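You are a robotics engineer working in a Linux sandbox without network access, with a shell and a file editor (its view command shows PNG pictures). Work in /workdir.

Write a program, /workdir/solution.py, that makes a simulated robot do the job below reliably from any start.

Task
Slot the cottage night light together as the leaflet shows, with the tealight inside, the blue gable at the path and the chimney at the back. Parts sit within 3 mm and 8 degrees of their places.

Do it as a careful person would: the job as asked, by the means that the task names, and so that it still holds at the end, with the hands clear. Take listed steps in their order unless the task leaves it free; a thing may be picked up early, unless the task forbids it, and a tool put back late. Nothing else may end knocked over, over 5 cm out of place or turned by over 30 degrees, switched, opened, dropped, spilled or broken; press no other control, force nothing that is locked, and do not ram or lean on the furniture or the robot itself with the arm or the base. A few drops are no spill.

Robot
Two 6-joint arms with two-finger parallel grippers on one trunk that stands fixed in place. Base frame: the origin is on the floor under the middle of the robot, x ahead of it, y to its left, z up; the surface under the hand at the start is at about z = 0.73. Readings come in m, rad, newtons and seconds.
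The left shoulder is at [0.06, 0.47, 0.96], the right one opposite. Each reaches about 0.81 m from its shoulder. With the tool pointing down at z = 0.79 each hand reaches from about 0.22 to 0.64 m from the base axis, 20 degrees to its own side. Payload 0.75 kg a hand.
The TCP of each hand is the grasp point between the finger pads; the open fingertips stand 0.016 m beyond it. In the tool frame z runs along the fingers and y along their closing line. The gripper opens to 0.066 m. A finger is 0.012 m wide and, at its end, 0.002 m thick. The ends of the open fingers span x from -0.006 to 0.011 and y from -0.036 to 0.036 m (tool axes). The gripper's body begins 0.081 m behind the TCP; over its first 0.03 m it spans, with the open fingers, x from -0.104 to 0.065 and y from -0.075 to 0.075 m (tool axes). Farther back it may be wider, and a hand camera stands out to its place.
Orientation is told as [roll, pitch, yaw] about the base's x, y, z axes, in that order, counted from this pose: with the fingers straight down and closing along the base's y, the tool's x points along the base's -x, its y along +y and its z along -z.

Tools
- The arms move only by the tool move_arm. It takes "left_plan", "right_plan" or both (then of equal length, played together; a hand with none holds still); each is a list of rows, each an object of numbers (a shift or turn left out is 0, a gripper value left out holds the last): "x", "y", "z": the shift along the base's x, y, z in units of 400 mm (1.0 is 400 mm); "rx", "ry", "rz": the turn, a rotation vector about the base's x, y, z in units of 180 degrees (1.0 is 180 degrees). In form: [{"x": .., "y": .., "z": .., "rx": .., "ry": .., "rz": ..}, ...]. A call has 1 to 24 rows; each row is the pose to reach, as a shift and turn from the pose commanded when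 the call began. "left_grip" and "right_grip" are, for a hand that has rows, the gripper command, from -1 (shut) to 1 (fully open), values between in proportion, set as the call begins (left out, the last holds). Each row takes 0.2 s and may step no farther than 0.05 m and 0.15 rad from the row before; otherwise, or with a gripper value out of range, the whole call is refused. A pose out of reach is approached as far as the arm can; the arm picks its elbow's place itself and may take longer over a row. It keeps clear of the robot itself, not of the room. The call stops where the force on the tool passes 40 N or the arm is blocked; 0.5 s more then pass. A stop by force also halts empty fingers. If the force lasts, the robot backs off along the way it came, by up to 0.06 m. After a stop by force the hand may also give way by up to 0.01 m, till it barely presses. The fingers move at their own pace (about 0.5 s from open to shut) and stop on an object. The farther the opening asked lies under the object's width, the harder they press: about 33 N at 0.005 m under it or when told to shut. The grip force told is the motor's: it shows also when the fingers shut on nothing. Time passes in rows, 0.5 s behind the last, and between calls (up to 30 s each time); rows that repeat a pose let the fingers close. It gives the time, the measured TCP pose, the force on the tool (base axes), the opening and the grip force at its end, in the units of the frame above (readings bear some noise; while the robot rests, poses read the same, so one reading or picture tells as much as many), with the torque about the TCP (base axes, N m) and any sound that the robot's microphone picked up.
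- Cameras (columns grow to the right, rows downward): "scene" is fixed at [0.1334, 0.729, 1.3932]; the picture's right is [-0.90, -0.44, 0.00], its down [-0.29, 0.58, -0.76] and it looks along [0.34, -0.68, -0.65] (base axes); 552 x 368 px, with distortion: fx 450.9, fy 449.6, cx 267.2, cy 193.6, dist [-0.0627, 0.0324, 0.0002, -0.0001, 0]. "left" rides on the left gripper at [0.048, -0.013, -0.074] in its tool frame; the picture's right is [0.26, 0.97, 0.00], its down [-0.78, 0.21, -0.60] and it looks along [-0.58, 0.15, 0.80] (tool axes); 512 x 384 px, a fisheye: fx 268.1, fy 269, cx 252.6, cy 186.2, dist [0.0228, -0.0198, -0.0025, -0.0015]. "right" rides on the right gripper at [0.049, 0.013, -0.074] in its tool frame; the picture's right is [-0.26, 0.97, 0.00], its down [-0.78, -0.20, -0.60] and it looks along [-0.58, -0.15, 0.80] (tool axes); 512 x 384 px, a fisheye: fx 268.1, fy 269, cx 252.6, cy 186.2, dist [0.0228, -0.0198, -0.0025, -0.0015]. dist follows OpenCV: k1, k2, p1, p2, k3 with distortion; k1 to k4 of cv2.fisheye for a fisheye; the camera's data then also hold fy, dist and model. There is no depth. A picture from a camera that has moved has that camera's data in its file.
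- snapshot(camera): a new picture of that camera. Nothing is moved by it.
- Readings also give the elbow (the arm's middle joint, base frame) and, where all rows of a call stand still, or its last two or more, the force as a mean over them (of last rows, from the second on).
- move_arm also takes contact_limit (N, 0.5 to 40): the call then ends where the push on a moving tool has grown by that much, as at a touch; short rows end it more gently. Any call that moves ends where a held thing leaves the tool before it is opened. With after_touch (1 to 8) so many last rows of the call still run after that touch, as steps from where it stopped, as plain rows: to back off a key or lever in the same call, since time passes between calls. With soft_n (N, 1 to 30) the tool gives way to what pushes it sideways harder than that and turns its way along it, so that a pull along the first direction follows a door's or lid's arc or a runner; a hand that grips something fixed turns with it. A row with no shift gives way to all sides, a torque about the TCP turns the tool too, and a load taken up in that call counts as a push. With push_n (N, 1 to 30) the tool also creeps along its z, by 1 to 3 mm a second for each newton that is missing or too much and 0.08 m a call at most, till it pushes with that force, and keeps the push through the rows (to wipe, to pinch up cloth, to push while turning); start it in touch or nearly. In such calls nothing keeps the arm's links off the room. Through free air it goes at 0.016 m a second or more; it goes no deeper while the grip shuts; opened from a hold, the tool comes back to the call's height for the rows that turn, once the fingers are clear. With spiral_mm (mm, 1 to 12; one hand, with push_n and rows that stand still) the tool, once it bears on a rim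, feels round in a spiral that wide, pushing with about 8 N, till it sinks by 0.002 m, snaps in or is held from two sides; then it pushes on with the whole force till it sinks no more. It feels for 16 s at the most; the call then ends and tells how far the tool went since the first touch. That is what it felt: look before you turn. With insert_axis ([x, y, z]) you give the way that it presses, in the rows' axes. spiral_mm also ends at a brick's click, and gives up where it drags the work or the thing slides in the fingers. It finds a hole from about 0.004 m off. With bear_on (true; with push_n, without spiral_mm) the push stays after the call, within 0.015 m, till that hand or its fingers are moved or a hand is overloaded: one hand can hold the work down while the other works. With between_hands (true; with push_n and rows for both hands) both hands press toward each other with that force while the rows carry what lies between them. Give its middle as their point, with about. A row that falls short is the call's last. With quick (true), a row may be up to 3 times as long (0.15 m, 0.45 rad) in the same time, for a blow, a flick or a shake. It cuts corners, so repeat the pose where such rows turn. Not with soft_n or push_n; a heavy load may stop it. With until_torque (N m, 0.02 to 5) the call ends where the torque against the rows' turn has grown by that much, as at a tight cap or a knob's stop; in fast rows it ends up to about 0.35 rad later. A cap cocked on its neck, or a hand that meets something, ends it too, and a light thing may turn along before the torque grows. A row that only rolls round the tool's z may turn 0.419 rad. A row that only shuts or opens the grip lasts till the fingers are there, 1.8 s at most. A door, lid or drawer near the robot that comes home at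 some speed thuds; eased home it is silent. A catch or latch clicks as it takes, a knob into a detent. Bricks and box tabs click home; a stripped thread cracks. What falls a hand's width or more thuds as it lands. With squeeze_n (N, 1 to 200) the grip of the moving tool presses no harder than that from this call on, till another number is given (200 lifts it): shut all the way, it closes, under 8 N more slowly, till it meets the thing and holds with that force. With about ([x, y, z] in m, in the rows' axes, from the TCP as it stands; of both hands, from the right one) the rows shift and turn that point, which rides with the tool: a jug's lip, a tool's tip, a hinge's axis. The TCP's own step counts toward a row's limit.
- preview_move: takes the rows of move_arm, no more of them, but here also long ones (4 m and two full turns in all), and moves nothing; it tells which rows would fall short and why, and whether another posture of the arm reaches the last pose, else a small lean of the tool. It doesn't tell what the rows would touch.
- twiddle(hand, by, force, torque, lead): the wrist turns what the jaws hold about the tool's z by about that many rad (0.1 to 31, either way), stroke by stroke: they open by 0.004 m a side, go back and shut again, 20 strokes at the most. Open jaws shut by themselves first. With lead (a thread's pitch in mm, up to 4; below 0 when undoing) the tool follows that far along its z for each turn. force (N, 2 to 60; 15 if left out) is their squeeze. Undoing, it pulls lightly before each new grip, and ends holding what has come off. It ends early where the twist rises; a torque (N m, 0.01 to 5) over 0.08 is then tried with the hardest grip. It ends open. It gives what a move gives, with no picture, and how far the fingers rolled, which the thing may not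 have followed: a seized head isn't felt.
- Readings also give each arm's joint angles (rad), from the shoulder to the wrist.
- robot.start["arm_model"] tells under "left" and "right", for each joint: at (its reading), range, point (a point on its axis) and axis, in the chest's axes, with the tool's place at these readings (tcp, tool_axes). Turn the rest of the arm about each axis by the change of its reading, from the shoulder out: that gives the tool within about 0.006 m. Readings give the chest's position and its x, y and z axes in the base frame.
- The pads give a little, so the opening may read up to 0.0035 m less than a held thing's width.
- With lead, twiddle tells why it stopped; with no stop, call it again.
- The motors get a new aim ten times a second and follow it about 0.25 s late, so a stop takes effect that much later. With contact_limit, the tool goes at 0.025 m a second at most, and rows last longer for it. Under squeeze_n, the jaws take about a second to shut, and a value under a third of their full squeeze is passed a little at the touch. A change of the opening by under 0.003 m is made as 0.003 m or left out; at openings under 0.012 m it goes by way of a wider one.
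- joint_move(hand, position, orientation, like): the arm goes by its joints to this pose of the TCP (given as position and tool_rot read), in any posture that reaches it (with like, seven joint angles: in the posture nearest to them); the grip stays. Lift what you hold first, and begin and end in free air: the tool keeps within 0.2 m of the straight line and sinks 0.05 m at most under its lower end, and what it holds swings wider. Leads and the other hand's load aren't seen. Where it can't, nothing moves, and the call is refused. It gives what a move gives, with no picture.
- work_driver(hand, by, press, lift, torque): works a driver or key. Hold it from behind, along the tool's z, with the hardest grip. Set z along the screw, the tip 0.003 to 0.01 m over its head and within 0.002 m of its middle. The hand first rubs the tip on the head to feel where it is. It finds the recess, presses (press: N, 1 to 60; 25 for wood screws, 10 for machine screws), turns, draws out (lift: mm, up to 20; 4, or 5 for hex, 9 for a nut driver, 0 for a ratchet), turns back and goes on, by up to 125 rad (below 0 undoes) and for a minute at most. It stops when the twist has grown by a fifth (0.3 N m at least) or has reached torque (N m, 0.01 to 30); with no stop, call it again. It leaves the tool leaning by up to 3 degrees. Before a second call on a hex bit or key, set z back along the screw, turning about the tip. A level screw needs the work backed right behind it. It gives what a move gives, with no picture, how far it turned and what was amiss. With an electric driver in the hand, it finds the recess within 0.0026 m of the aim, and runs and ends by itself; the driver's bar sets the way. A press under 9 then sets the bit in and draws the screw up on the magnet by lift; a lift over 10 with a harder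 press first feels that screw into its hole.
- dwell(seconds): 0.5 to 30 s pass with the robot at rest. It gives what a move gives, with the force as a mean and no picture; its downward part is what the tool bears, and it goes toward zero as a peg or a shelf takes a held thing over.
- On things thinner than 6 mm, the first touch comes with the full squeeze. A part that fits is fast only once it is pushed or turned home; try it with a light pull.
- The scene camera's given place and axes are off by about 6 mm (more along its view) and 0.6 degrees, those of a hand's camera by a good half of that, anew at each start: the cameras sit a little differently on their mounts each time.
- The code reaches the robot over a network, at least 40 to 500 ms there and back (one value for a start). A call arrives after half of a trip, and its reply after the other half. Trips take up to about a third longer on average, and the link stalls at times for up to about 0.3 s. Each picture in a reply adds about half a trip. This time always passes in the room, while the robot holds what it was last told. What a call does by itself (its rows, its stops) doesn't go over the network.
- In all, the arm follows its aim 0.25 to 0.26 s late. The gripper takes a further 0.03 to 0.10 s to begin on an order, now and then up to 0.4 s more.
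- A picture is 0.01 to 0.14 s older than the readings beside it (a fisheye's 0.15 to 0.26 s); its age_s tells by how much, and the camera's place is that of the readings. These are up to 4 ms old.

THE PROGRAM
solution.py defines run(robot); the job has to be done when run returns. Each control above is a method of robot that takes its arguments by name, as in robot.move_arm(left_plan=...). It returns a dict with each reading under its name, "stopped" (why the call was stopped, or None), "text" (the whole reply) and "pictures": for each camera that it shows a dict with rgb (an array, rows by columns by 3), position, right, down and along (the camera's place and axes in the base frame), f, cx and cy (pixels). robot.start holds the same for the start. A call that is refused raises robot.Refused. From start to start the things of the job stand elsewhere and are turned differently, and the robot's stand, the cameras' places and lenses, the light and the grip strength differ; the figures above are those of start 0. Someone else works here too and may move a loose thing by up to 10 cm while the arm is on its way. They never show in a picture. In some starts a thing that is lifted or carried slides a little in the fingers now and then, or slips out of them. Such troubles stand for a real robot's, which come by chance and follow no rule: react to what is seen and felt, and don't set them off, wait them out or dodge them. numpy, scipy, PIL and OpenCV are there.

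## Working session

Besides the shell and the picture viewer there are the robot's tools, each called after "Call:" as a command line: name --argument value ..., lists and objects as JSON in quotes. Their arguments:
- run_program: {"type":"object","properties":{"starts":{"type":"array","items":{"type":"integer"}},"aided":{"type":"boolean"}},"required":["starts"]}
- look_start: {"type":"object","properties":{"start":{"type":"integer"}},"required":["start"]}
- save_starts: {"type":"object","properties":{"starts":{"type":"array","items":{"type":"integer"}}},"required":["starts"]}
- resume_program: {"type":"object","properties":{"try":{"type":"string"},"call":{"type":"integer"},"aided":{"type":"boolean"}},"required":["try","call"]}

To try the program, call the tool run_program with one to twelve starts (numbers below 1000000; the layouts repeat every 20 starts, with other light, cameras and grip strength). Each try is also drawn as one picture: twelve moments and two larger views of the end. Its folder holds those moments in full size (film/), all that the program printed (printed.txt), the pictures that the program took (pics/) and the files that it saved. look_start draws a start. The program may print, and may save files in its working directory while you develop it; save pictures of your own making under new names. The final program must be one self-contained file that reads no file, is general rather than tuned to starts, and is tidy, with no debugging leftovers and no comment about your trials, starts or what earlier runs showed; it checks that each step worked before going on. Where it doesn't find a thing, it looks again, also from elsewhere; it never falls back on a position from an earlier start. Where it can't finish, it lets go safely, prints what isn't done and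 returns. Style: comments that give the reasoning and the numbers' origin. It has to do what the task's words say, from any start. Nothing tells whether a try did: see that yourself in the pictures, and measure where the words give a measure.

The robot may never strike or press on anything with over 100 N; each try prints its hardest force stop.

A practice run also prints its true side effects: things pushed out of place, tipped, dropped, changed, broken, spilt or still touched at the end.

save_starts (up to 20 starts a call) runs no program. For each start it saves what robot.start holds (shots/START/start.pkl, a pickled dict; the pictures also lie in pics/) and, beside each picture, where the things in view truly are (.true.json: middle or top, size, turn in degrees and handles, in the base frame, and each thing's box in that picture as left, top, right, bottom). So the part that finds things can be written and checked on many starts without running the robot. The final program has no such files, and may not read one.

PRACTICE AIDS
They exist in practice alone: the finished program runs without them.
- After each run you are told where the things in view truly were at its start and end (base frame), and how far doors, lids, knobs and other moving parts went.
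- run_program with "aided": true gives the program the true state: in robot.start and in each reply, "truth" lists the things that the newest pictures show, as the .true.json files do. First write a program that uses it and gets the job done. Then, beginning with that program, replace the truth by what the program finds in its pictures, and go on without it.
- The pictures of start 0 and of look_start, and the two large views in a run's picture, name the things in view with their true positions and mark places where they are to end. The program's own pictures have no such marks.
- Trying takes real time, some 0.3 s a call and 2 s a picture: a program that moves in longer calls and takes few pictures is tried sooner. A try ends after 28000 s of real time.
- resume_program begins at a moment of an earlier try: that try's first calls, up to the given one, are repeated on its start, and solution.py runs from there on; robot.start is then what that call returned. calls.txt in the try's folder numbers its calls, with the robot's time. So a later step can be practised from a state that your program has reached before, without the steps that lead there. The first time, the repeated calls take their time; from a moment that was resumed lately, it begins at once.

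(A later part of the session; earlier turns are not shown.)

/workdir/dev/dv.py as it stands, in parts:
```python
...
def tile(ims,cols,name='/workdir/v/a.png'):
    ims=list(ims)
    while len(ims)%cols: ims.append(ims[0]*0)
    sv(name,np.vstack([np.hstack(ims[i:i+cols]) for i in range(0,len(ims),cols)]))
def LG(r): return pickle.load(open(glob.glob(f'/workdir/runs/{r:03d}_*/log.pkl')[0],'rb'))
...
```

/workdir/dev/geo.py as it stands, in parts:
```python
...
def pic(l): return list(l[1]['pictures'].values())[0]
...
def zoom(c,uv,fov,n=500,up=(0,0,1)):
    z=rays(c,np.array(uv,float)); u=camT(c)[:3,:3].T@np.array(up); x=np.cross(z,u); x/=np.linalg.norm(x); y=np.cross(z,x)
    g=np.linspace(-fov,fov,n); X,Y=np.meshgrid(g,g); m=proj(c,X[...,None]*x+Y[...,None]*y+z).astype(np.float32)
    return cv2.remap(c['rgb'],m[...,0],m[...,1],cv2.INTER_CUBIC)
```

```bash
cd /workdir; cat dev/dv.py dev/m2.py dev/m3.py dev/kin.py dev/x_base.py dev/geo.py
```

```text
import sys,glob,pickle; sys.path.insert(0,'/workdir/dev')
def load(upto='99'):
    return '\n'.join(open(f).read() for f in sorted(glob.glob('/workdir/src/*.py')) if f.split('/')[-1][:2]<=upto)
import os
exec(compile(load(os.environ.get('UPTO','99')),'src','exec'))
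import geo
from geo import pic,sv,camT,toolT
np.set_printoptions(linewidth=170,suppress=True,precision=3)
def draw(fit,i=0,s=2,crop=None):
    im=cv2.resize(fit.pictures[i].rgb.clip(0,255).astype(np.uint8),None,fx=s,fy=s,interpolation=cv2.INTER_CUBIC); first=0; al=[]
    for name,j,e in fit.found:
        if j==i:
            for uv,h in zip(e.uv,fit.hits[first:first+len(e.uv)]):
                cv2.circle(im,tuple(np.round(((uv+.5)*s-.5)*16).astype(int)),12,(0,255,255) if h else (255,0,255),-1,cv2.LINE_AA,4); al.append(uv)
        first+=len(e.uv)
    if crop and al:
        c=((np.min(al,0)+np.max(al,0))/2*s).astype(int); c=np.clip(c,crop//2,np.array(im.shape[1::-1])-crop//2); im=im[c[1]-crop//2:c[1]+crop//2,c[0]-crop//2:c[0]+crop//2]
    return np.ascontiguousarray(im[::-1,::-1])
def tile(ims,cols,name='/workdir/v/a.png'):
    ims=list(ims)
    while len(ims)%cols: ims.append(ims[0]*0)
    sv(name,np.vstack([np.hstack(ims[i:i+cols]) for i in range(0,len(ims),cols)]))
def LG(r): return pickle.load(open(glob.glob(f'/workdir/runs/{r:03d}_*/log.pkl')[0],'rb'))
def shapefit(build,p0,pics,Ts,sig=None,rounds=4,spread=(.008,)*3+(.05,)*3,pspread=(.02,)*3+(.1,)*3,verbose=True):
    """refine dict of parameters p0 and the poses Ts (camera frame)"""
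    from scipy.optimize import least_squares
    names=list(p0); p=np.array([p0[k] for k in names],float); Ts=list(Ts); sig=np.array([(sig or {}).get(k,2.0) for k in names]); pp=p.copy()
    orig=Shape.pieces
    for r in range(rounds):
        Shape.pieces=orig; sh=build(dict(zip(names,p))); cnt=orig(sh,np.array(sh.edges)); Shape.pieces=lambda s,e:cnt
        fits=[Fit([pc],lambda x,T=T:[[('a',sh,T@nudge(x))]],spread,doubt=1 if r==0 else .1) for pc,T in zip(pics,Ts)]
        Ts=[T@nudge(f.x) for T,f in zip(Ts,fits)]
        D=np.array([(build(dict(zip(names,p+d))).points-sh.points)/.01 for d in np.eye(len(p))*.01])
        obs=[]
        for pc,T in zip(pics,Ts):
            e=Edges(pc,sh,T,[(sh,T)]); e.search(4); obs.append(e)
        v=np.zeros(len(p)+6*len(Ts))
        def mv(v): return [((e.picture.pixels(carry(T@nudge(v[len(p)+6*i:][:6]),e.points+np.tensordot(v[:len(p)],D[:,e.index],1)))-e.uv)*e.across).sum(1) for i,(e,T) in enumerate(zip(obs,Ts))]
        J=np.array([np.concatenate(mv(d))/1e-5 for d in np.eye(len(v))*1e-5]).T
        off=np.vstack([e.offsets for e in obs]); sc=np.vstack([e.scores for e in obs]); w0=np.concatenate([e.weights for e in obs])
        P=1/np.r_[sig,np.tile(pspread,len(Ts))]**2
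        for blur in ((2,2,1.5,1.5,1,1,.7) if r<rounds-1 else (.7,.5,.5,.5)):
            m=off-(J@v)[:,None]; b=sc*np.exp(-.5*(m/blur)**2); b/=b.sum(1,keepdims=True)+.05
            H=J.T@((w0*b.sum(1))[:,None]*J)*9+np.diag(P); v+=np.linalg.solve(H,J.T@(w0*(b*m).sum(1))*9-P*(v+np.r_[p-pp,np.zeros(6*len(Ts))]))
        p=p+v[:len(p)]; Ts=[T@nudge(v[len(p)+6*i:][:6]) for i,T in enumerate(Ts)]
    Shape.pieces=orig
    sd=np.sqrt(np.diag(np.linalg.inv(H)))
    print(' '.join('%s=%.2f(%.2f)'%(k,a,s) for k,a,s in zip(names,p,sd)),'rms px %.2f'%np.sqrt((b*m*m).sum()/b.sum()),[round(f.support('a')[0],2) for f in fits])
    return dict(zip(names,p)),Ts,fits
from dv import *
def base(p):
    s=Shape().block(box((-p['L'],p['L']),(-p['W'],p['W']),(-16,0)),WOOD)
    def m(pts,surf): s.mark([(x,y,0) for x,y in pts],(0,0,1),surf,WOOD)
    for y in (p['g0'],p['g1']): m(oblong(0,y,p['gl'],p['w']),HOLE)
    for k in (-1,1): m(oblong(k*p['tx'],p['ty'],p['tl'],p['w']),HOLE); m(oblong(k*p['fx'],p['fy'],p['fl'],p['w']),HOLE)
    m(oval(0,p['ry'],p['rr'],p['rr'],48),HOLE); m(oval(p['sx'],p['sy'],p['sr'],p['sr']),HOLE)
    for i in range(4): m(oval(p['p%dx'%i],p['p%dy'%i],p['pa'],p['pb']),STONE)
    return s.done()
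p0=dict(L=120,W=80,g0=-10,g1=54,gl=20.4,w=2.3,tx=88,ty=25,tl=12.3,fx=66,fy=-65,fl=18.3,ry=22,rr=20.5,sx=-76,sy=-30,sr=6.5,pa=8,pb=6,p0x=-2,p0y=-24,p1x=2,p1y=-39,p2x=-2,p2y=-54,p3x=2,p3y=-69)
TB=flat(0.483,-0.01,0.746,-95*DEG)
if __name__=='__main__':
    L=LG(5); cs=[pic(l) for l in L[:6]]+[pic(LG(3)[1]),pic(LG(6)[6])]
    pics=[Picture(c) for c in cs]; Ts=[]
    sh=base(p0)
    for c,pc in zip(cs,pics):
        C=camT(c); best=None
        for k in range(12):
            st=np.random.default_rng(k).normal(size=6)*[.003,.003,.003,.04,.04,.03]
            f=Fit([pc],lambda x:[[('a',sh,inv(C@nudge(x))@TB)]],[.008]*3+[.05]*3,start=st,doubt=.5)
            if best is None or f.support('a')[1]>best.support('a')[1]: best=f
        print(best.x,best.support('a'),pc.cast); Ts.append(inv(C@nudge(best.x))@TB)
    p,Ts,fits=shapefit(base,p0,pics,Ts,dict(L=.001,W=1),spread=[.002]*3+[.01]*3)
    tile([draw(f,s=1) for f in fits],4)
from dv import *
def window(s,x,z,a,b,face):
    for y in(-2,2):
        for i in(-1,1):
            for j in(-1,1): s.mark([(u,y,v) for u,v in oblong(x+i*(a+b)/2,z+j*(a+b)/2,(a-b)/2,(a-b)/2)],(0,np.sign(y),0),AMBER,face)
def gable(p,face=BLUE):
    k=p['k'];A=p['A'];a=p['sx']-p['sw'];b=p['sx']+p['sw'];W=p['W']
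    s=Shape().prism(mirrored([(p['t']-p['c'],-p['d']),(p['t'],-p['d']+p['c2']),(p['t'],0),(W,0),(W,A-k*W),(b+p['m'],A-k*(b+p['m'])),(b,p['zb']),(b,p['sz']),(a,p['sz']),(a,p['za']),(a-p['m'],A-k*(a-p['m'])),(0,A)]),-2,2,face,BURNT)
    if face==BLUE: window(s,0,p['wz'],p['wa'],p['wb'],face)
    else:
        for i in(-1,1): window(s,i*p['wx'],p['wz'],p['wa'],p['wb'],face)
    return s.done()
def wall(p):
    a=p['sx']-p['sw'];b=p['sx']+p['sw']
    s=Shape().prism(mirrored([(a-p['m'],0),(a,p['mz']),(a,p['sz']),(b,p['sz']),(b,p['mz']),(b+p['m'],0),(p['W'],0),(p['W'],p['H'])]),-2,2,PLY,BURNT)
    for i in(-1,1): window(s,i*p['wx'],p['wz'],p['wa'],p['wb'],PLY)
    return s.done()
def tiers(p): return [(p['W'],0),(p['a1'],p['z1']),(p['b1'],p['z1']),(p['a2'],p['z2']),(p['b2'],p['z2'])]
def tabbed(p): return Shape().prism(mirrored([(p['t']-p['c'],-p['d']),(p['t'],-p['d']+1.5),(p['t'],0)]+tiers(p)+[(p['tx'],p['H']),(p['sw'],p['H']-3),(p['sw'],p['sz'])]),-2,2,GREEN,BURNT).done()
def pointed(p): return Shape().prism(mirrored([(p['sw'],p['sz']),(p['sw'],p['mz']),(p['sw']+p['m'],0)]+tiers(p)+[(0,p['H'])]),-2,2,GREEN,BURNT).done()
def fence(p):
    pk=[]
    for i in(2,1): x=i*p['p']; pk+=[(x+p['h'],p['zs']),(x,p['H']),(x-p['h'],p['zs']),(x-p['h'],p['zg']),(x-p['p']+p['h'],p['zg'])]
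    return Shape().prism(mirrored([(p['t']-p['c'],-p['d']),(p['t'],-p['d']+1.5),(p['t'],0),(2*p['p']+p['h'],0)]+pk+[(p['h'],p['zs']),(0,p['H'])]),-2,2,WHITE,BURNT).done()
HOLD=pose(turn=np.diag([-1.,1,-1]))
def init(sh,pcs,T0s,n=10,sp=(.006,.006,.006,.04,.04,.04)):
    out=[]
    for pc,T in zip(pcs,T0s):
        fs=[Fit([pc],lambda x:[[('a',sh,T@nudge(x))]],sp,start=np.random.default_rng(k).normal(size=6)*np.array(sp)*.7,doubt=.5) for k in range(n)]
        f=max(fs,key=lambda f:f.support('a')[1]); out.append(T@nudge(f.x))
    return out
if __name__=='__main__':
    L6=LG(6);L4=LG(4);L5=LG(5); ims=[]
    def go(build,p0,idx,h,H,sig,extra=()):
        cs=[pic(L6[i]) for i in idx]; Ts=[inv(camT(c))@toolT(L6[i][2],h)@HOLD@pose((-0.002 if h=='left' else -.006,0,-H/1e3-(0.009 if h=='left' else -.01))) for c,i in zip(cs,idx)]
        for i,T in extra: cs.append(pic(L5[i])); Ts.append(inv(camT(cs[-1]))@T)
        pcs=[Picture(c) for c in cs]; Ts=init(build(p0),pcs,Ts)
        p,Ts,fits=shapefit(build,p0,pcs,Ts,sig,spread=[.002]*3+[.01]*3); ims.extend([draw(fits[0],s=2.5,crop=400),draw(fits[-1],s=2.5,crop=400)]); return p
    g=dict(W=46,A=88,k=.84,sx=35,sw=2.3,sz=26,t=20,c=1,c2=1.5,d=9,m=1,zb=54,za=58,wz=66,wa=5,wb=.8)
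    sg=dict(W=.001,k=.03,m=.5,c=.5,c2=.5,wb=.3,sw=.4)
    go(gable,g,[12,13,14],'left',88,sg)
    go(lambda p:gable(p,PLY),{**g,'wx':16,'wz':33,'wa':6.5},[24,25,26],'left',88,sg)
    flatT=lambda x,y,z,yaw,H: flat(x,y,z,yaw*DEG)@pose(turn=rot((-np.pi/2,0,0)))@pose((0,0,-H/2e3))
    go(wall,dict(W=44,H=52,sx=32,sw=2.3,sz=26,m=1.2,mz=2.5,wx=13,wz=28,wa=6.3,wb=.7),[15,16,17],'left',49,dict(W=.001,m=.5,wb=.3,sw=.4),[(11,flatT(.314,.045+.012,.732,-85,52)),(12,flatT(.314,.045+.012,.732,-85,52))])
    tr=dict(W=24,a1=13.5,b1=18.5,z1=21,a2=9.5,b2=14,z2=42)
    go(tabbed,dict(tr,t=12,c=1,d=9,tx=4.5,H=60,sw=2.3,sz=31),[18,19,20],'left',58,dict(W=.001,c=.5,sw=.4))
    go(pointed,dict(tr,H=71,sw=2.3,sz=32,m=1.2,mz=2.5),[28,29],'right',71,dict(W=.001,m=.5,sw=.4))
    go(fence,dict(p=12.5,h=4.5,H=29,zs=24,zg=18,t=18,c=1,d=9),[21,22,23],'left',28,dict(t=.001,p=.5,h=.5),[(19,flatT(.333,.144-.008,.742,-82,20))])
    tile(ims,4)
import numpy as np
from scipy.spatial.transform import Rotation as Rot
def rv(v): return Rot.from_rotvec(v).as_matrix()
class Kin:
    def __init__(s,start,h):
        m=start['arm_model'][h]; k=[0,1,3,4,5,6]
        s.at=np.array(m['at'])[k]; s.pt=np.array(m['point'])[k]+[0,0,0.96]; s.ax=np.array(m['axis'])[k]; s.ax/=np.linalg.norm(s.ax,axis=1)[:,None]
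        s.tcp=np.array(m['tcp'])+[0,0,0.96]; u,_,v=np.linalg.svd(np.array(m['tool_axes']).T); s.R=u@v
    def fk(s,q):
        R=np.eye(3);t=np.zeros(3);A=[];P=[]
        for i in range(6):
            A.append(R@s.ax[i]);P.append(R@s.pt[i]+t)
            Q=rv(s.ax[i]*(q[i]-s.at[i])); t=t+R@(s.pt[i]-Q@s.pt[i]); R=R@Q
        p=R@s.tcp+t; A=np.array(A)
        return p,R@s.R,np.vstack([np.cross(A,p-np.array(P)).T,A.T])
    def ik(s,p,R,q):
        q=np.array(q,float)
        for i in range(20):
            a,b,J=s.fk(q); e=np.r_[p-a,Rot.from_matrix(R@b.T).as_rotvec()]
            q+=np.linalg.solve(J.T@J+1e-8*np.eye(6),J.T@e)
        return q
import numpy as np, cv2, pickle, time, os
from scipy.spatial.transform import Rotation as Rot
R0=np.diag([-1.,1,-1])
def rpy2R(r): return Rot.from_euler('xyz',r).as_matrix()@R0
def R2rpy(R): return Rot.from_matrix(R@R0).as_euler('xyz')
def ori(yaw,pitch=0,roll=0): return rpy2R(np.radians([roll,pitch,yaw]))
LOG=[]
class Arm:
    def __init__(s,robot,h):
        s.r=robot; s.h=h; s.last=robot.start
        s.p=np.array(robot.start[h+'_position']); s.R=rpy2R(robot.start[h+'_tool_rot'])
    def go(s,p,R=None,grip=None,step=0.04,hold=0,**kw):
        p=np.array(p,float); R=s.R if R is None else R
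        rv=Rot.from_matrix(R@s.R.T).as_rotvec(); d=p-s.p
        n=max(1,int(np.ceil(max(np.linalg.norm(d)/step,np.linalg.norm(rv)/0.14))))
        if n+hold>24:
            s.go(s.p+d/2,Rot.from_rotvec(rv/2).as_matrix()@s.R,grip,step,**kw); return s.go(p,R,grip,step,hold,**kw)
        rows=[dict(zip(('x','y','z','rx','ry','rz'),map(float,np.r_[d*min(1,(i+1)/n)/0.4,rv*min(1,(i+1)/n)/np.pi]))) for i in range(n+hold)]
        a={s.h+'_plan':rows}
        if grip is not None: a[s.h+'_grip']=grip
        o=s.r.move_arm(**a,**kw); s.p=p; s.R=R; s.last=o
        e=np.array(o[s.h+'_position'])-p; er=Rot.from_matrix(rpy2R(o[s.h+'_tool_rot'])@R.T).as_rotvec()
        print(s.h,'t',o['time_s'],'cmd',p.round(4),'err mm',(e*1000).round(1),'deg',np.degrees(er).round(2),'F',o[s.h+'_contact_force'],'op',o[s.h+'_opening'],o['stopped'],list(o.get('pictures',{})))
        return o
    def snap(s,tag='',cam=None):
        o=s.r.snapshot(camera=cam or s.h); LOG.append((tag,o,s.last if 0 else None)); return o
def save(name='log.pkl'):
    pickle.dump(LOG,open(name,'wb'))
def truth(robot,o=None):
    return (o or robot.start)['truth']
def ik(h,p,R):
    s=1 if h=='left' else -1
    w=np.array(p)-0.1997*R[:,2]-[0.06,0.47*s,0.96]
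    return np.linalg.norm(w)
def settle(A,p,R,n=2,**kw):
    p=np.array(p,float)
    o=A.go(p,R,**kw)
    for i in range(n):
        e=p-np.array(o[A.h+'_position']); er=R@rpy2R(o[A.h+'_tool_rot']).T
        o=A.go(A.p+e*0.8,Rot.from_rotvec(0.8*Rot.from_matrix(er).as_rotvec()).as_matrix()@A.R)
    return o
def snap(A,tag,cam=None):
    o=A.r.snapshot(camera=cam or A.h); LOG.append((tag,o,A.last)); return o
CAMP={'left':np.array([0.0485,-0.013,-0.074]),'right':np.array([0.0485,0.013,-0.074])}
def view(A,target,dist,yaw,pit,tag,off=0.3):
    # camera at dist from target; the target 'off' rad from the tool's z
    R=ori(yaw,pit); s=1 if A.h=='left' else -1
    d=np.array([-np.sin(off),0.1*s,np.cos(off)]); d/=np.linalg.norm(d)
    p=np.array(target)-R@d*dist-R@CAMP[A.h]
    if ik(A.h,p,R)>0.6 or p[2]<0.765: print('skip',tag,yaw,pit,p); return
    A.go(p,R,hold=2); return snap(A,tag)
def grab(A,g,R,op=0.1):
    settle(A,np.array(g)+[0,0,0.06],R,grip=op,n=1); settle(A,g,R)
    A.go(A.p,grip=-1,hold=4); A.go(A.p+[0,0,0.03],step=0.01); A.go(A.p+[0,0,0.08])
import numpy as np, cv2
from scipy.spatial.transform import Rotation as Rot
from scipy.optimize import least_squares
def T_of(R,p):
    T=np.eye(4);T[:3,:3]=R;T[:3,3]=p;return T
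def inv(T): return T_of(T[:3,:3].T,-T[:3,:3].T@T[:3,3])
def ex(x): return T_of(Rot.from_rotvec(x[3:]).as_matrix(),x[:3])
def ap(T,P): return np.asarray(P)@T[:3,:3].T+T[:3,3]
def camT(c):
    u,_,v=np.linalg.svd(np.c_[c['right'],c['down'],c['along']]); return T_of(u@v,c['position'])
def proj(c,P):
    r=np.hypot(P[...,0],P[...,1])+1e-12; t=np.arctan2(r,P[...,2]); k=c['dist']; t2=t*t
    d=t*(1+t2*(k[0]+t2*(k[1]+t2*(k[2]+t2*k[3]))))/r
    return np.stack([c['f']*d*P[...,0]+c['cx'],c['fy']*d*P[...,1]+c['cy']],-1)
def rays(c,uv):
    uv=np.asarray(uv,float);x=(uv[...,0]-c['cx'])/c['f'];y=(uv[...,1]-c['cy'])/c['fy'];d=np.hypot(x,y)+1e-12;t=d.copy();k=c['dist']
    for i in range(8):
        t2=t*t;t=d/(1+t2*(k[0]+t2*(k[1]+t2*(k[2]+t2*k[3]))))
    return np.stack([np.sin(t)*x/d,np.sin(t)*y/d,np.cos(t)],-1)
def rectify(c,T,xr,yr,res,z=0):
    # T: plane frame -> camera frame
    X,Y=np.meshgrid(np.arange(xr[0],xr[1],res),np.arange(yr[1],yr[0],-res))
    uv=proj(c,ap(T,np.stack([X,Y,X*0+z],-1))).astype(np.float32)
    return cv2.remap(c['rgb'],uv[...,0],uv[...,1],cv2.INTER_CUBIC)
def grid(im,xr,yr,res,step=0.01):
    im=im.copy()
    for x in np.arange(np.ceil(xr[0]/step),xr[1]/step):
        u=int(round((x*step-xr[0])/res)); ov=im.copy(); cv2.line(ov,(u,0),(u,im.shape[0]),(0,255,255),1); im=cv2.addWeighted(im,.7,ov,.3,0); cv2.putText(im,'%d'%round(x*step*1e3),(u+1,10),0,0.35,(255,0,255),1)
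    for y in np.arange(np.ceil(yr[0]/step),yr[1]/step):
        u=int(round((yr[1]-y*step)/res)); ov=im.copy(); cv2.line(ov,(0,u),(im.shape[1],u),(0,255,255),1); im=cv2.addWeighted(im,.7,ov,.3,0); cv2.putText(im,'%d'%round(y*step*1e3),(1,u-1),0,0.35,(255,0,255),1)
    return im
def pic(l): return list(l[1]['pictures'].values())[0]
def sv(name,im): cv2.imwrite(name,im[...,::-1])
def toolT(o,h): return T_of(Rot.from_euler('xyz',o[h+'_tool_rot']).as_matrix()@np.diag([-1.,1,-1]),o[h+'_position'])
def zoom(c,uv,fov,n=500,up=(0,0,1)):
    z=rays(c,np.array(uv,float)); u=camT(c)[:3,:3].T@np.array(up); x=np.cross(z,u); x/=np.linalg.norm(x); y=np.cross(z,x)
    g=np.linspace(-fov,fov,n); X,Y=np.meshgrid(g,g); m=proj(c,X[...,None]*x+Y[...,None]*y+z).astype(np.float32)
    return cv2.remap(c['rgb'],m[...,0],m[...,1],cv2.INTER_CUBIC)
```

View /workdir/start0/pics/000_scene.png

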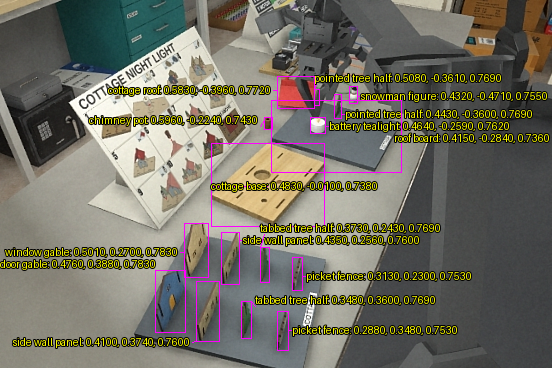

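```bash
cd /workdir; ls v | head -80; ls runs; ls runs/006_start0; ls start0 start0/pics shots/0 shots/0/pics; cat shots/0/pics/*scene*.true.json | head -c 5000; cat solution.py | tail -60
```

```text
a.png
all0.png
all1.png
b.png
002_start1
003_start0
004_start0
005_start0
006_start0
calls.txt
film
film.png
log.pkl
pics
printed.txt
solution.py
shots/0:
pics
start.pkl

shots/0/pics:
000_left.json
000_left.png
000_left.true.json
000_right.json
000_right.png
000_right.true.json
000_scene.json
000_scene.png
000_scene.true.json

start0:
pics

start0/pics:
000_left.json
000_left.png
000_right.json
000_right.png
000_scene.json
000_scene.png
{"time_s": 0.0, "things": [{"name": "cottage base", "centre": [0.483, -0.01, 0.738], "size": [0.24, 0.16, 0.016], "yaw": -95.0, "tilt": 0, "foot_top_z": [0.73, 0.746], "box": [211, 143, 324, 226]}, {"name": "door gable", "centre": [0.476, 0.388, 0.783], "size": [0.092, 0.004, 0.097], "yaw": -78.0, "tilt": 2, "foot_top_z": [0.734, 0.832], "box": [155, 270, 185, 332]}, {"name": "side wall panel", "centre": [0.41, 0.374, 0.76], "size": [0.088, 0.004, 0.052], "yaw": -78.0, "tilt": 0, "foot_top_z": [0.734, 0.786], "box": [196, 281, 219, 341]}, {"name": "tabbed tree half", "centre": [0.348, 0.36, 0.769], "size": [0.048, 0.004, 0.069], "yaw": -78.0, "tilt": 2, "foot_top_z": [0.734, 0.804], "box": [241, 301, 251, 338]}, {"name": "picket fence", "centre": [0.288, 0.348, 0.753], "size": [0.059, 0.004, 0.038], "yaw": -78.0, "tilt": 0, "foot_top_z": [0.734, 0.771], "box": [277, 311, 288, 350]}, {"name": "window gable", "centre": [0.501, 0.27, 0.783], "size": [0.092, 0.004, 0.097], "yaw": -78.0, "tilt": 2, "foot_top_z": [0.734, 0.832], "box": [184, 223, 208, 277]}, {"name": "side wall panel", "centre": [0.435, 0.256, 0.76], "size": [0.088, 0.004, 0.052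], "yaw": -78.0, "tilt": 0, "foot_top_z": [0.734, 0.786], "box": [221, 232, 239, 284]}, {"name": "tabbed tree half", "centre": [0.373, 0.243, 0.769], "size": [0.048, 0.004, 0.069], "yaw": -78.0, "tilt": 2, "foot_top_z": [0.734, 0.804], "box": [260, 247, 269, 282]}, {"name": "picket fence", "centre": [0.313, 0.23, 0.753], "size": [0.059, 0.004, 0.038], "yaw": -78.0, "tilt": 0, "foot_top_z": [0.734, 0.771], "box": [292, 257, 302, 290]}, {"name": "pointed tree half", "centre": [0.443, -0.36, 0.769], "size": [0.048, 0.004, 0.071], "yaw": -91.0, "tilt": 0, "foot_top_z": [0.734, 0.805], "box": [334, 94, 341, 118]}, {"name": "pointed tree half", "centre": [0.508, -0.361, 0.769], "size": [0.048, 0.004, 0.071], "yaw": -91.0, "tilt": 0, "foot_top_z": [0.734, 0.805], "box": [314, 89, 319, 105]}, {"name": "battery tealight", "centre": [0.464, -0.259, 0.762], "size": [0.038, 0.038, 0.041], "yaw": -98.0, "tilt": 0, "foot_top_z": [0.742, 0.783], "box": [310, 117, 325, 133]}, {"name": "cottage roof", "centre": [0.583, -0.396, 0.772], "size": [0.112, 0.1, 0.073], "yaw": -73.0, "tilt": 6, "foot_top_z": [0.73, 0.814], "box": [277, 76, 314, 108]}, {"name": "chimney pot", "centre": [0.596, -0.224, 0.743], "size": [0.021, 0.021, 0.027], "yaw": 88.0, "tilt": 0, "foot_top_z": [0.73, 0.757], "box": [264, 117, 272, 129]}, {"name": "snowman figure", "centre": [0.432, -0.471, 0.755], "size": [0.022, 0.022, 0.051], "yaw": -146.0, "tilt": 0, "foot_top_z": [0.73, 0.781], "box": [349, 86, 357, 103]}, {"name": "roof board", "centre": [0.415, -0.284, 0.736], "size": [0.24, 0.28, 0.012], "yaw": -91.0, "tilt": 0, "foot_top_z": [0.73, 0.742], "box": [271, 100, 401, 172]}]}    o=A.go(p,R,**kw)
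    for i in range(n):
        e=p-np.array(o[A.h+'_position']); er=R@rpy2R(o[A.h+'_tool_rot']).T
        o=A.go(A.p+e*0.8,Rot.from_rotvec(0.8*Rot.from_matrix(er).as_rotvec()).as_matrix()@A.R)
    return o
def snap(A,tag,cam=None):
    o=A.r.snapshot(camera=cam or A.h); LOG.append((tag,o,A.last)); return o
CAMP={'left':np.array([0.0485,-0.013,-0.074]),'right':np.array([0.0485,0.013,-0.074])}
def view(A,target,dist,yaw,pit,tag,off=0.3):
    # camera at dist from target; the target 'off' rad from the tool's z
    R=ori(yaw,pit); s=1 if A.h=='left' else -1
    d=np.array([-np.sin(off),0.1*s,np.cos(off)]); d/=np.linalg.norm(d)
    p=np.array(target)-R@d*dist-R@CAMP[A.h]
    if ik(A.h,p,R)>0.6 or p[2]<0.765: print('skip',tag,yaw,pit,p); return
    A.go(p,R,hold=2); return snap(A,tag)
def grab(A,g,R,op=0.1):
    settle(A,np.array(g)+[0,0,0.06],R,grip=op,n=1); settle(A,g,R)
    A.go(A.p,grip=-1,hold=4); A.go(A.p+[0,0,0.03],step=0.01); A.go(A.p+[0,0,0.08])
def run(robot):
    L=Arm(robot,'left'); Rr=Arm(robot,'right')
    T=truth(robot)
    print(robot.preview_move(left_plan=[{'x':0.0}])['text'])
    # finger silhouettes against the plain table, at several openings
    L.go([0.33,0.05,0.84],ori(-150,25)) if 0 else None
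    Rr.go([0.38,-0.3,0.95],ori(0))
    L.go([0.40,0.52,0.95],ori(0)); L.go([0.45,0.52,0.80],ori(20,20))
    for g in (1,0.6,0.2,-0.2,-0.6,-1):
        L.go(L.p,grip=g,hold=4); snap(L,'finger')
    L.go([0.40,0.52,0.95],ori(0),grip=1)
    # the left gripper seen by the right camera
    Rr.go([0.33,-0.12,0.90],ori(90,-50))
    for yaw in (0,-45,-90,-135,45,90):
        L.go([0.33,0.12,0.87],ori(yaw),hold=2); Rr.last=L.last; snap(Rr,'hand')
    L.go([0.33,0.12,0.95],ori(0))
    Rr.go([0.36,-0.03,0.90],ori(90,-35))
    n=0
    for t in T:
        if t['name'] in('door gable','window gable','side wall panel','tabbed tree half','picket fence') and (t['centre'][1]>0.33 or t['name']=='window gable'):
            c=np.array(t['centre']); top=t['foot_top_z'][1]; R=ori(t['yaw']+0)
            grab(L,np.r_[c[:2],top+0.002],R)
            z=0.90+t['size'][2]*0.6
            L.go([0.34,0.2,z],ori(0,0,-10))
            for yaw,dy in ((0,0),(25,0.01),(-25,0.01)):
                L.go([0.345,0.075+dy,z],ori(yaw,0,-10),hold=2); Rr.last=L.last; snap(Rr,t['name'])
            L.go([0.34,0.2,0.95],ori(0)); L.go([0.30,0.55,0.92],ori(0)); L.go([0.30,0.55,0.84],ori(0)); L.go(L.p,grip=0.1,hold=3); L.go([0.32,0.5,0.92])
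    # the right hand's parts seen by the left camera
    Rr.go([0.36,-0.25,0.95],ori(0))
    L.go([0.36,0.2,0.95],ori(-60)); L.go([0.36,0.03,0.90],ori(-90,-45))
    for t in T:
        if t['name'] in('cottage roof','chimney pot','snowman figure','battery tealight') or (t['name']=='pointed tree half' and t['centre'][0]<0.47):
            c=np.array(t['centre']); top=t['foot_top_z'][1]; R=ori(t['yaw']+180) if t['name'][0]=='p' else ori(17) if 'roof' in t['name'] else ori(0)
            dz={'cottage roof':-0.008,'chimney pot':0.002,'snowman figure':-0.002,'battery tealight':-0.020,'pointed tree half':-0.002}[t['name']]
            grab(Rr,np.r_[c[:2],top+dz],R,op=0.1 if t['name'][0]=='p' else 1); snap(Rr,'own '+t['name'])
            z=0.92+t['size'][2]*0.5; y=-0.13 if 'roof' in t['name'] else -0.055
            Rr.go([0.34,-0.22,z],ori(0))
            for yaw,roll in (((0,10),(90,0),(0,45),(45,20)) if 'roof' in t['name'] else ((0,10),(20,30))):
                Rr.go([0.345,y,z],ori(yaw,0,roll),hold=2); L.last=Rr.last; snap(L,t['name'])
            n+=1
            Rr.go([0.34,-0.22,0.95],ori(0)); Rr.go([0.32,-0.2-0.03*n,0.83],ori(0)); Rr.go(Rr.p,grip=1,hold=3); Rr.go([0.34,-0.25,0.93])
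    save()
```

```bash
cd /workdir; cat > dev/t1.py <<'E'
from dv import *
L=LG(6)
for i,l in enumerate(L): print(i,l[0],list(l[1]['pictures']),end=' | ')
tile([pic(l)['rgb'][::-1,::-1] for l in L[30:44]],4)
L=LG(4)
tile([pic(l)['rgb'][::-1,::-1] for l in L[4:18]],4,'/workdir/v/b.png')
E
cd dev; python t1.py
```

```text
0 finger ['left'] | 1 finger ['left'] | 2 finger ['left'] | 3 finger ['left'] | 4 finger ['left'] | 5 finger ['left'] | 6 hand ['right'] | 7 hand ['right'] | 8 hand ['right'] | 9 hand ['right'] | 10 hand ['right'] | 11 hand ['right'] | 12 door gable ['right'] | 13 door gable ['right'] | 14 door gable ['right'] | 15 side wall panel ['right'] | 16 side wall panel ['right'] | 17 side wall panel ['right'] | 18 tabbed tree half ['right'] | 19 tabbed tree half ['right'] | 20 tabbed tree half ['right'] | 21 picket fence ['right'] | 22 picket fence ['right'] | 23 picket fence ['right'] | 24 window gable ['right'] | 25 window gable ['right'] | 26 window gable ['right'] | 27 own pointed tree half ['right'] | 28 pointed tree half ['left'] | 29 pointed tree half ['left'] | 30 own battery tealight ['right'] | 31 battery tealight ['left'] | 32 battery tealight ['left'] | 33 own cottage roof ['right'] | 34 cottage roof ['left'] | 35 cottage roof ['left'] | 36 cottage roof ['left'] | 37 cottage roof ['left'] | 38 own chimney pot ['right'] | 39 chimney pot ['left'] | 40 chimney pot ['left'] | 41 own snowman figure ['right'] | 42 snowman figure ['left'] | 43 snowman figure ['left'] | 
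```

View /workdir/v/a.png

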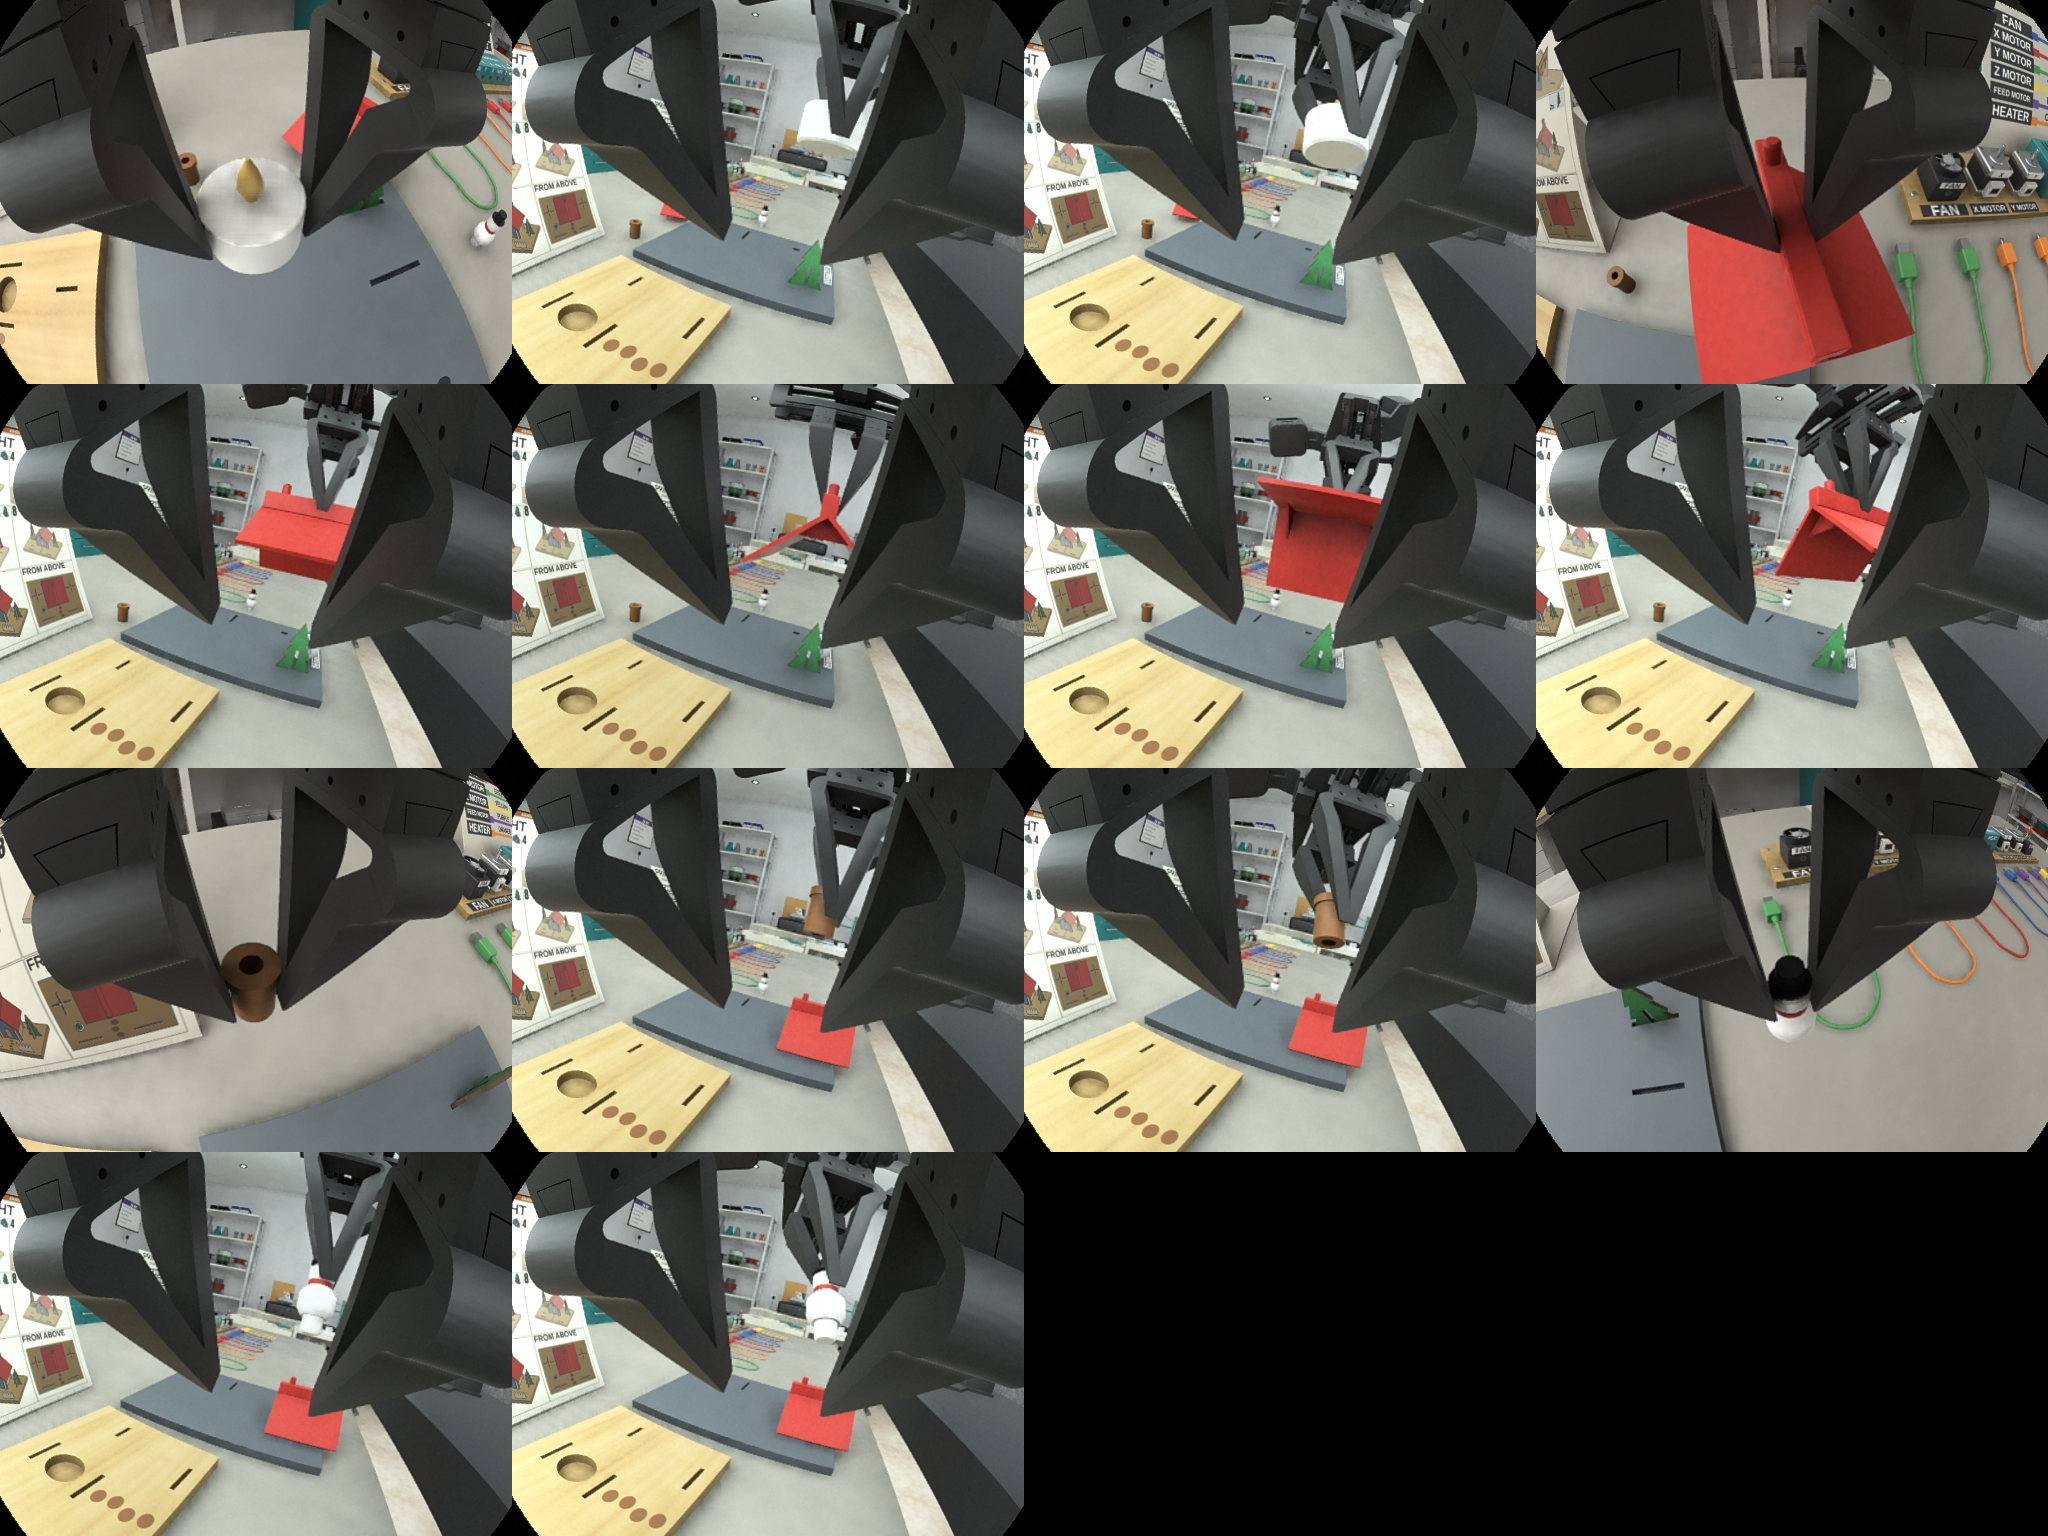

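View /workdir/v/b.png

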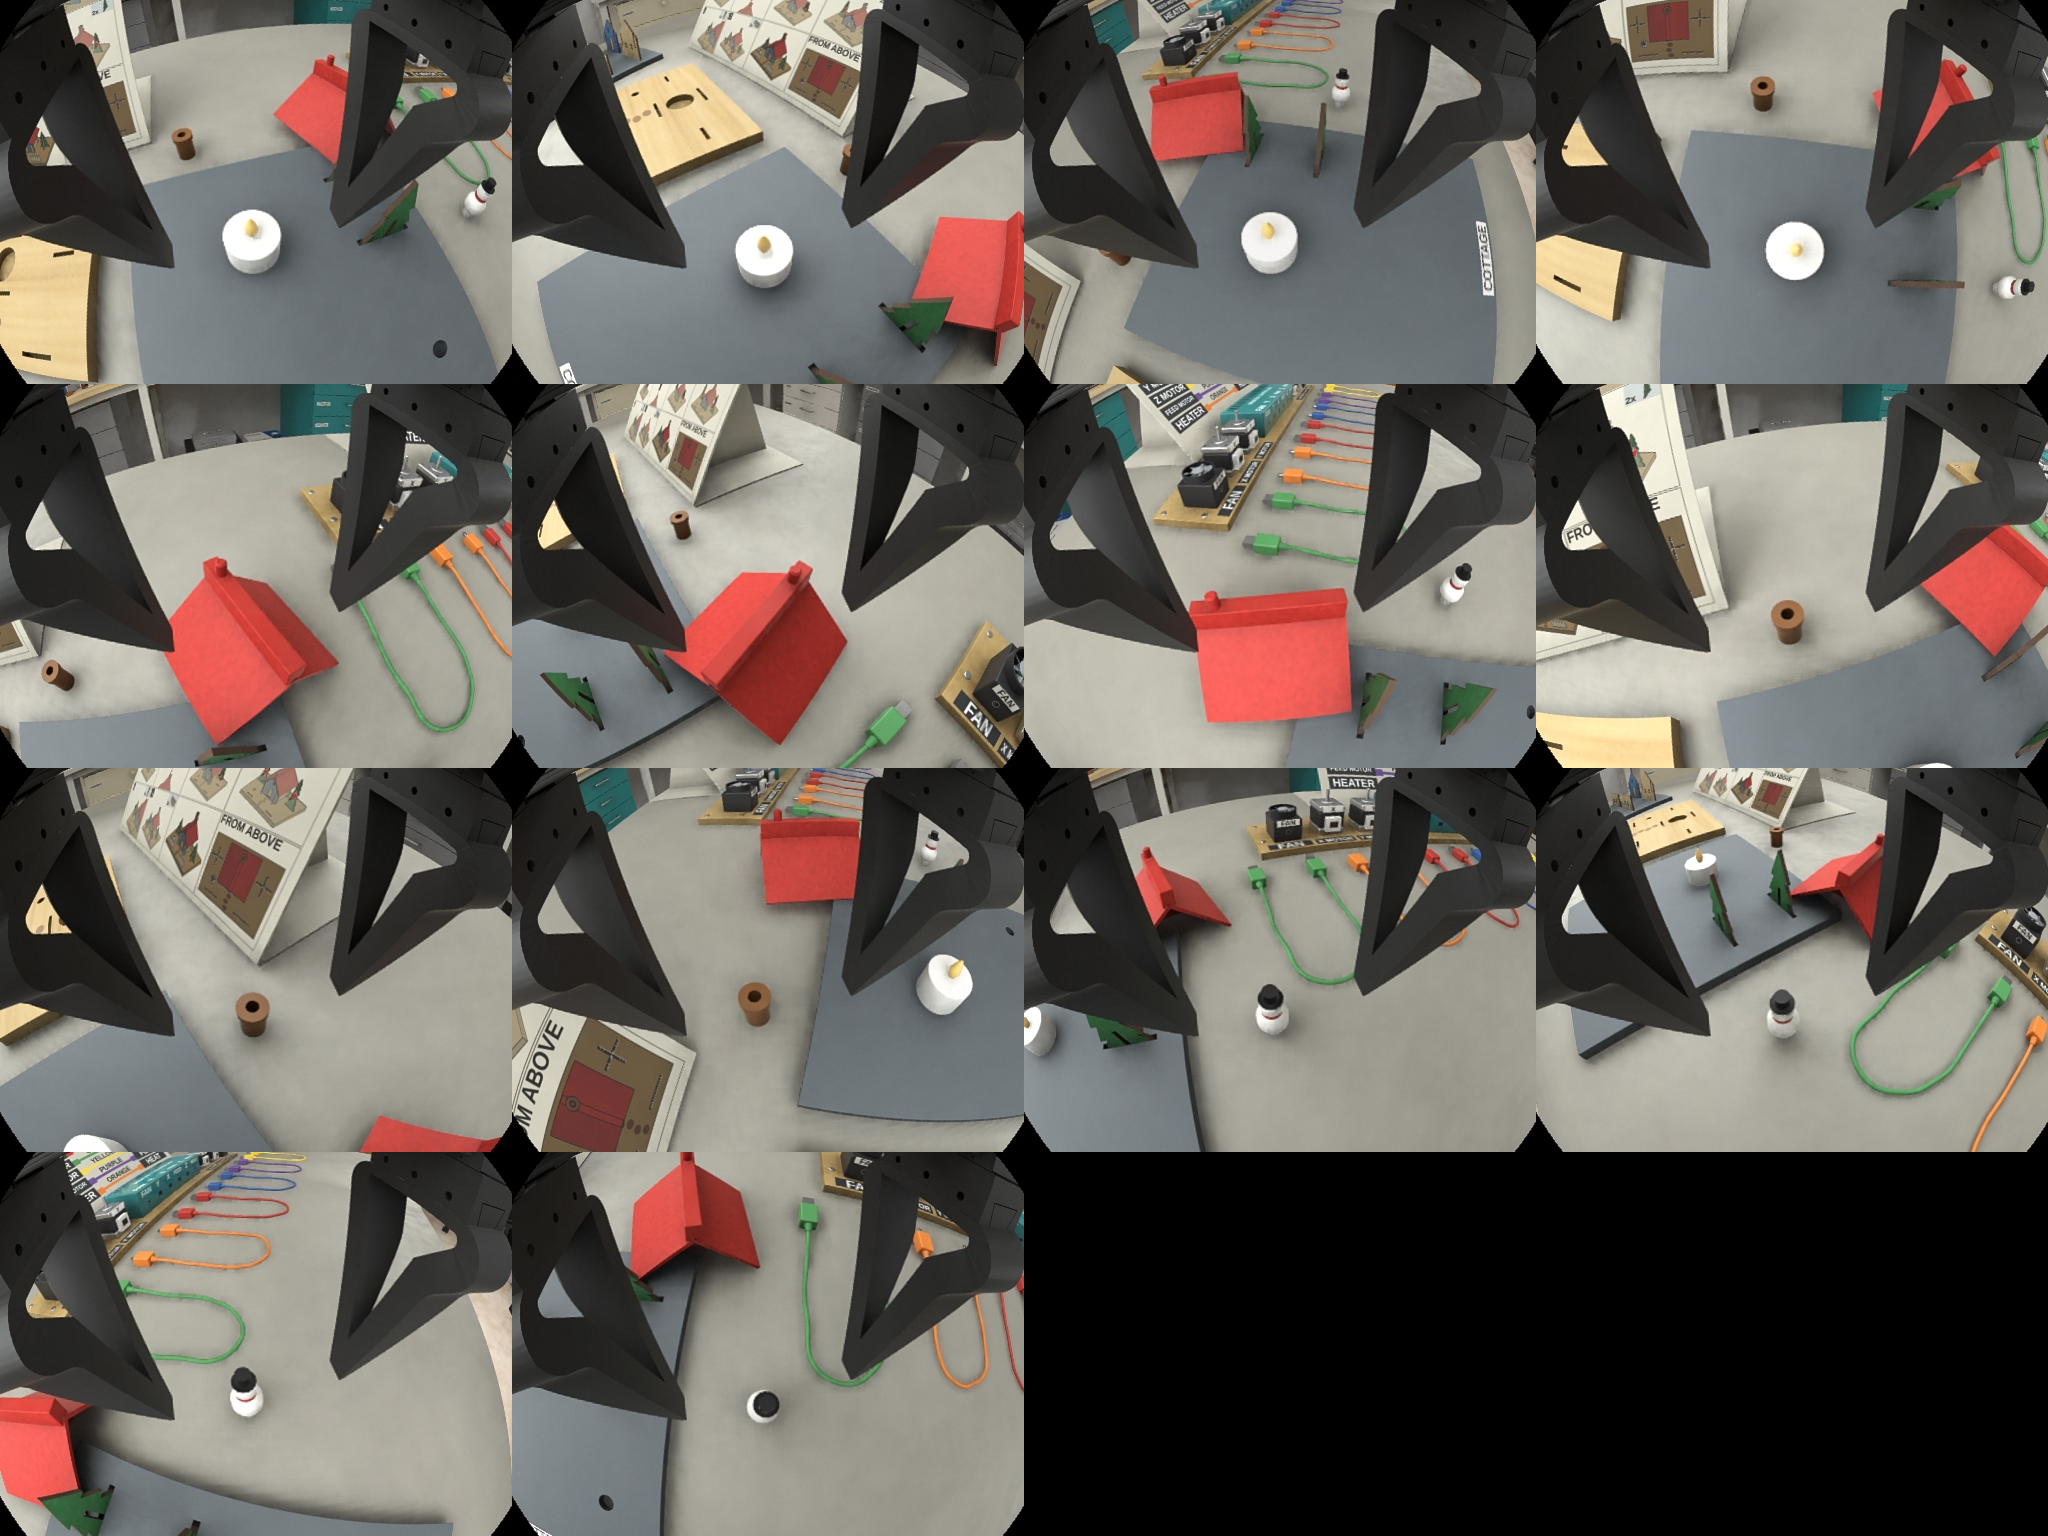

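```bash
cd /workdir/dev; cat > t1.py <<'E'
from dv import *
L=LG(6)
def z(i,u,v,f,L=L): return geo.zoom(pic(L[i]),(511-u,383-v),f,400)
tile([z(35,305,140,.28),z(36,300,150,.28),z(37,295,145,.28),z(34,280,150,.3),z(32,310,135,.17),z(40,305,150,.14),z(42,316,150,.17),z(43,290,155,.17)],4)
E
python t1.py
```

```text
(no output)
```

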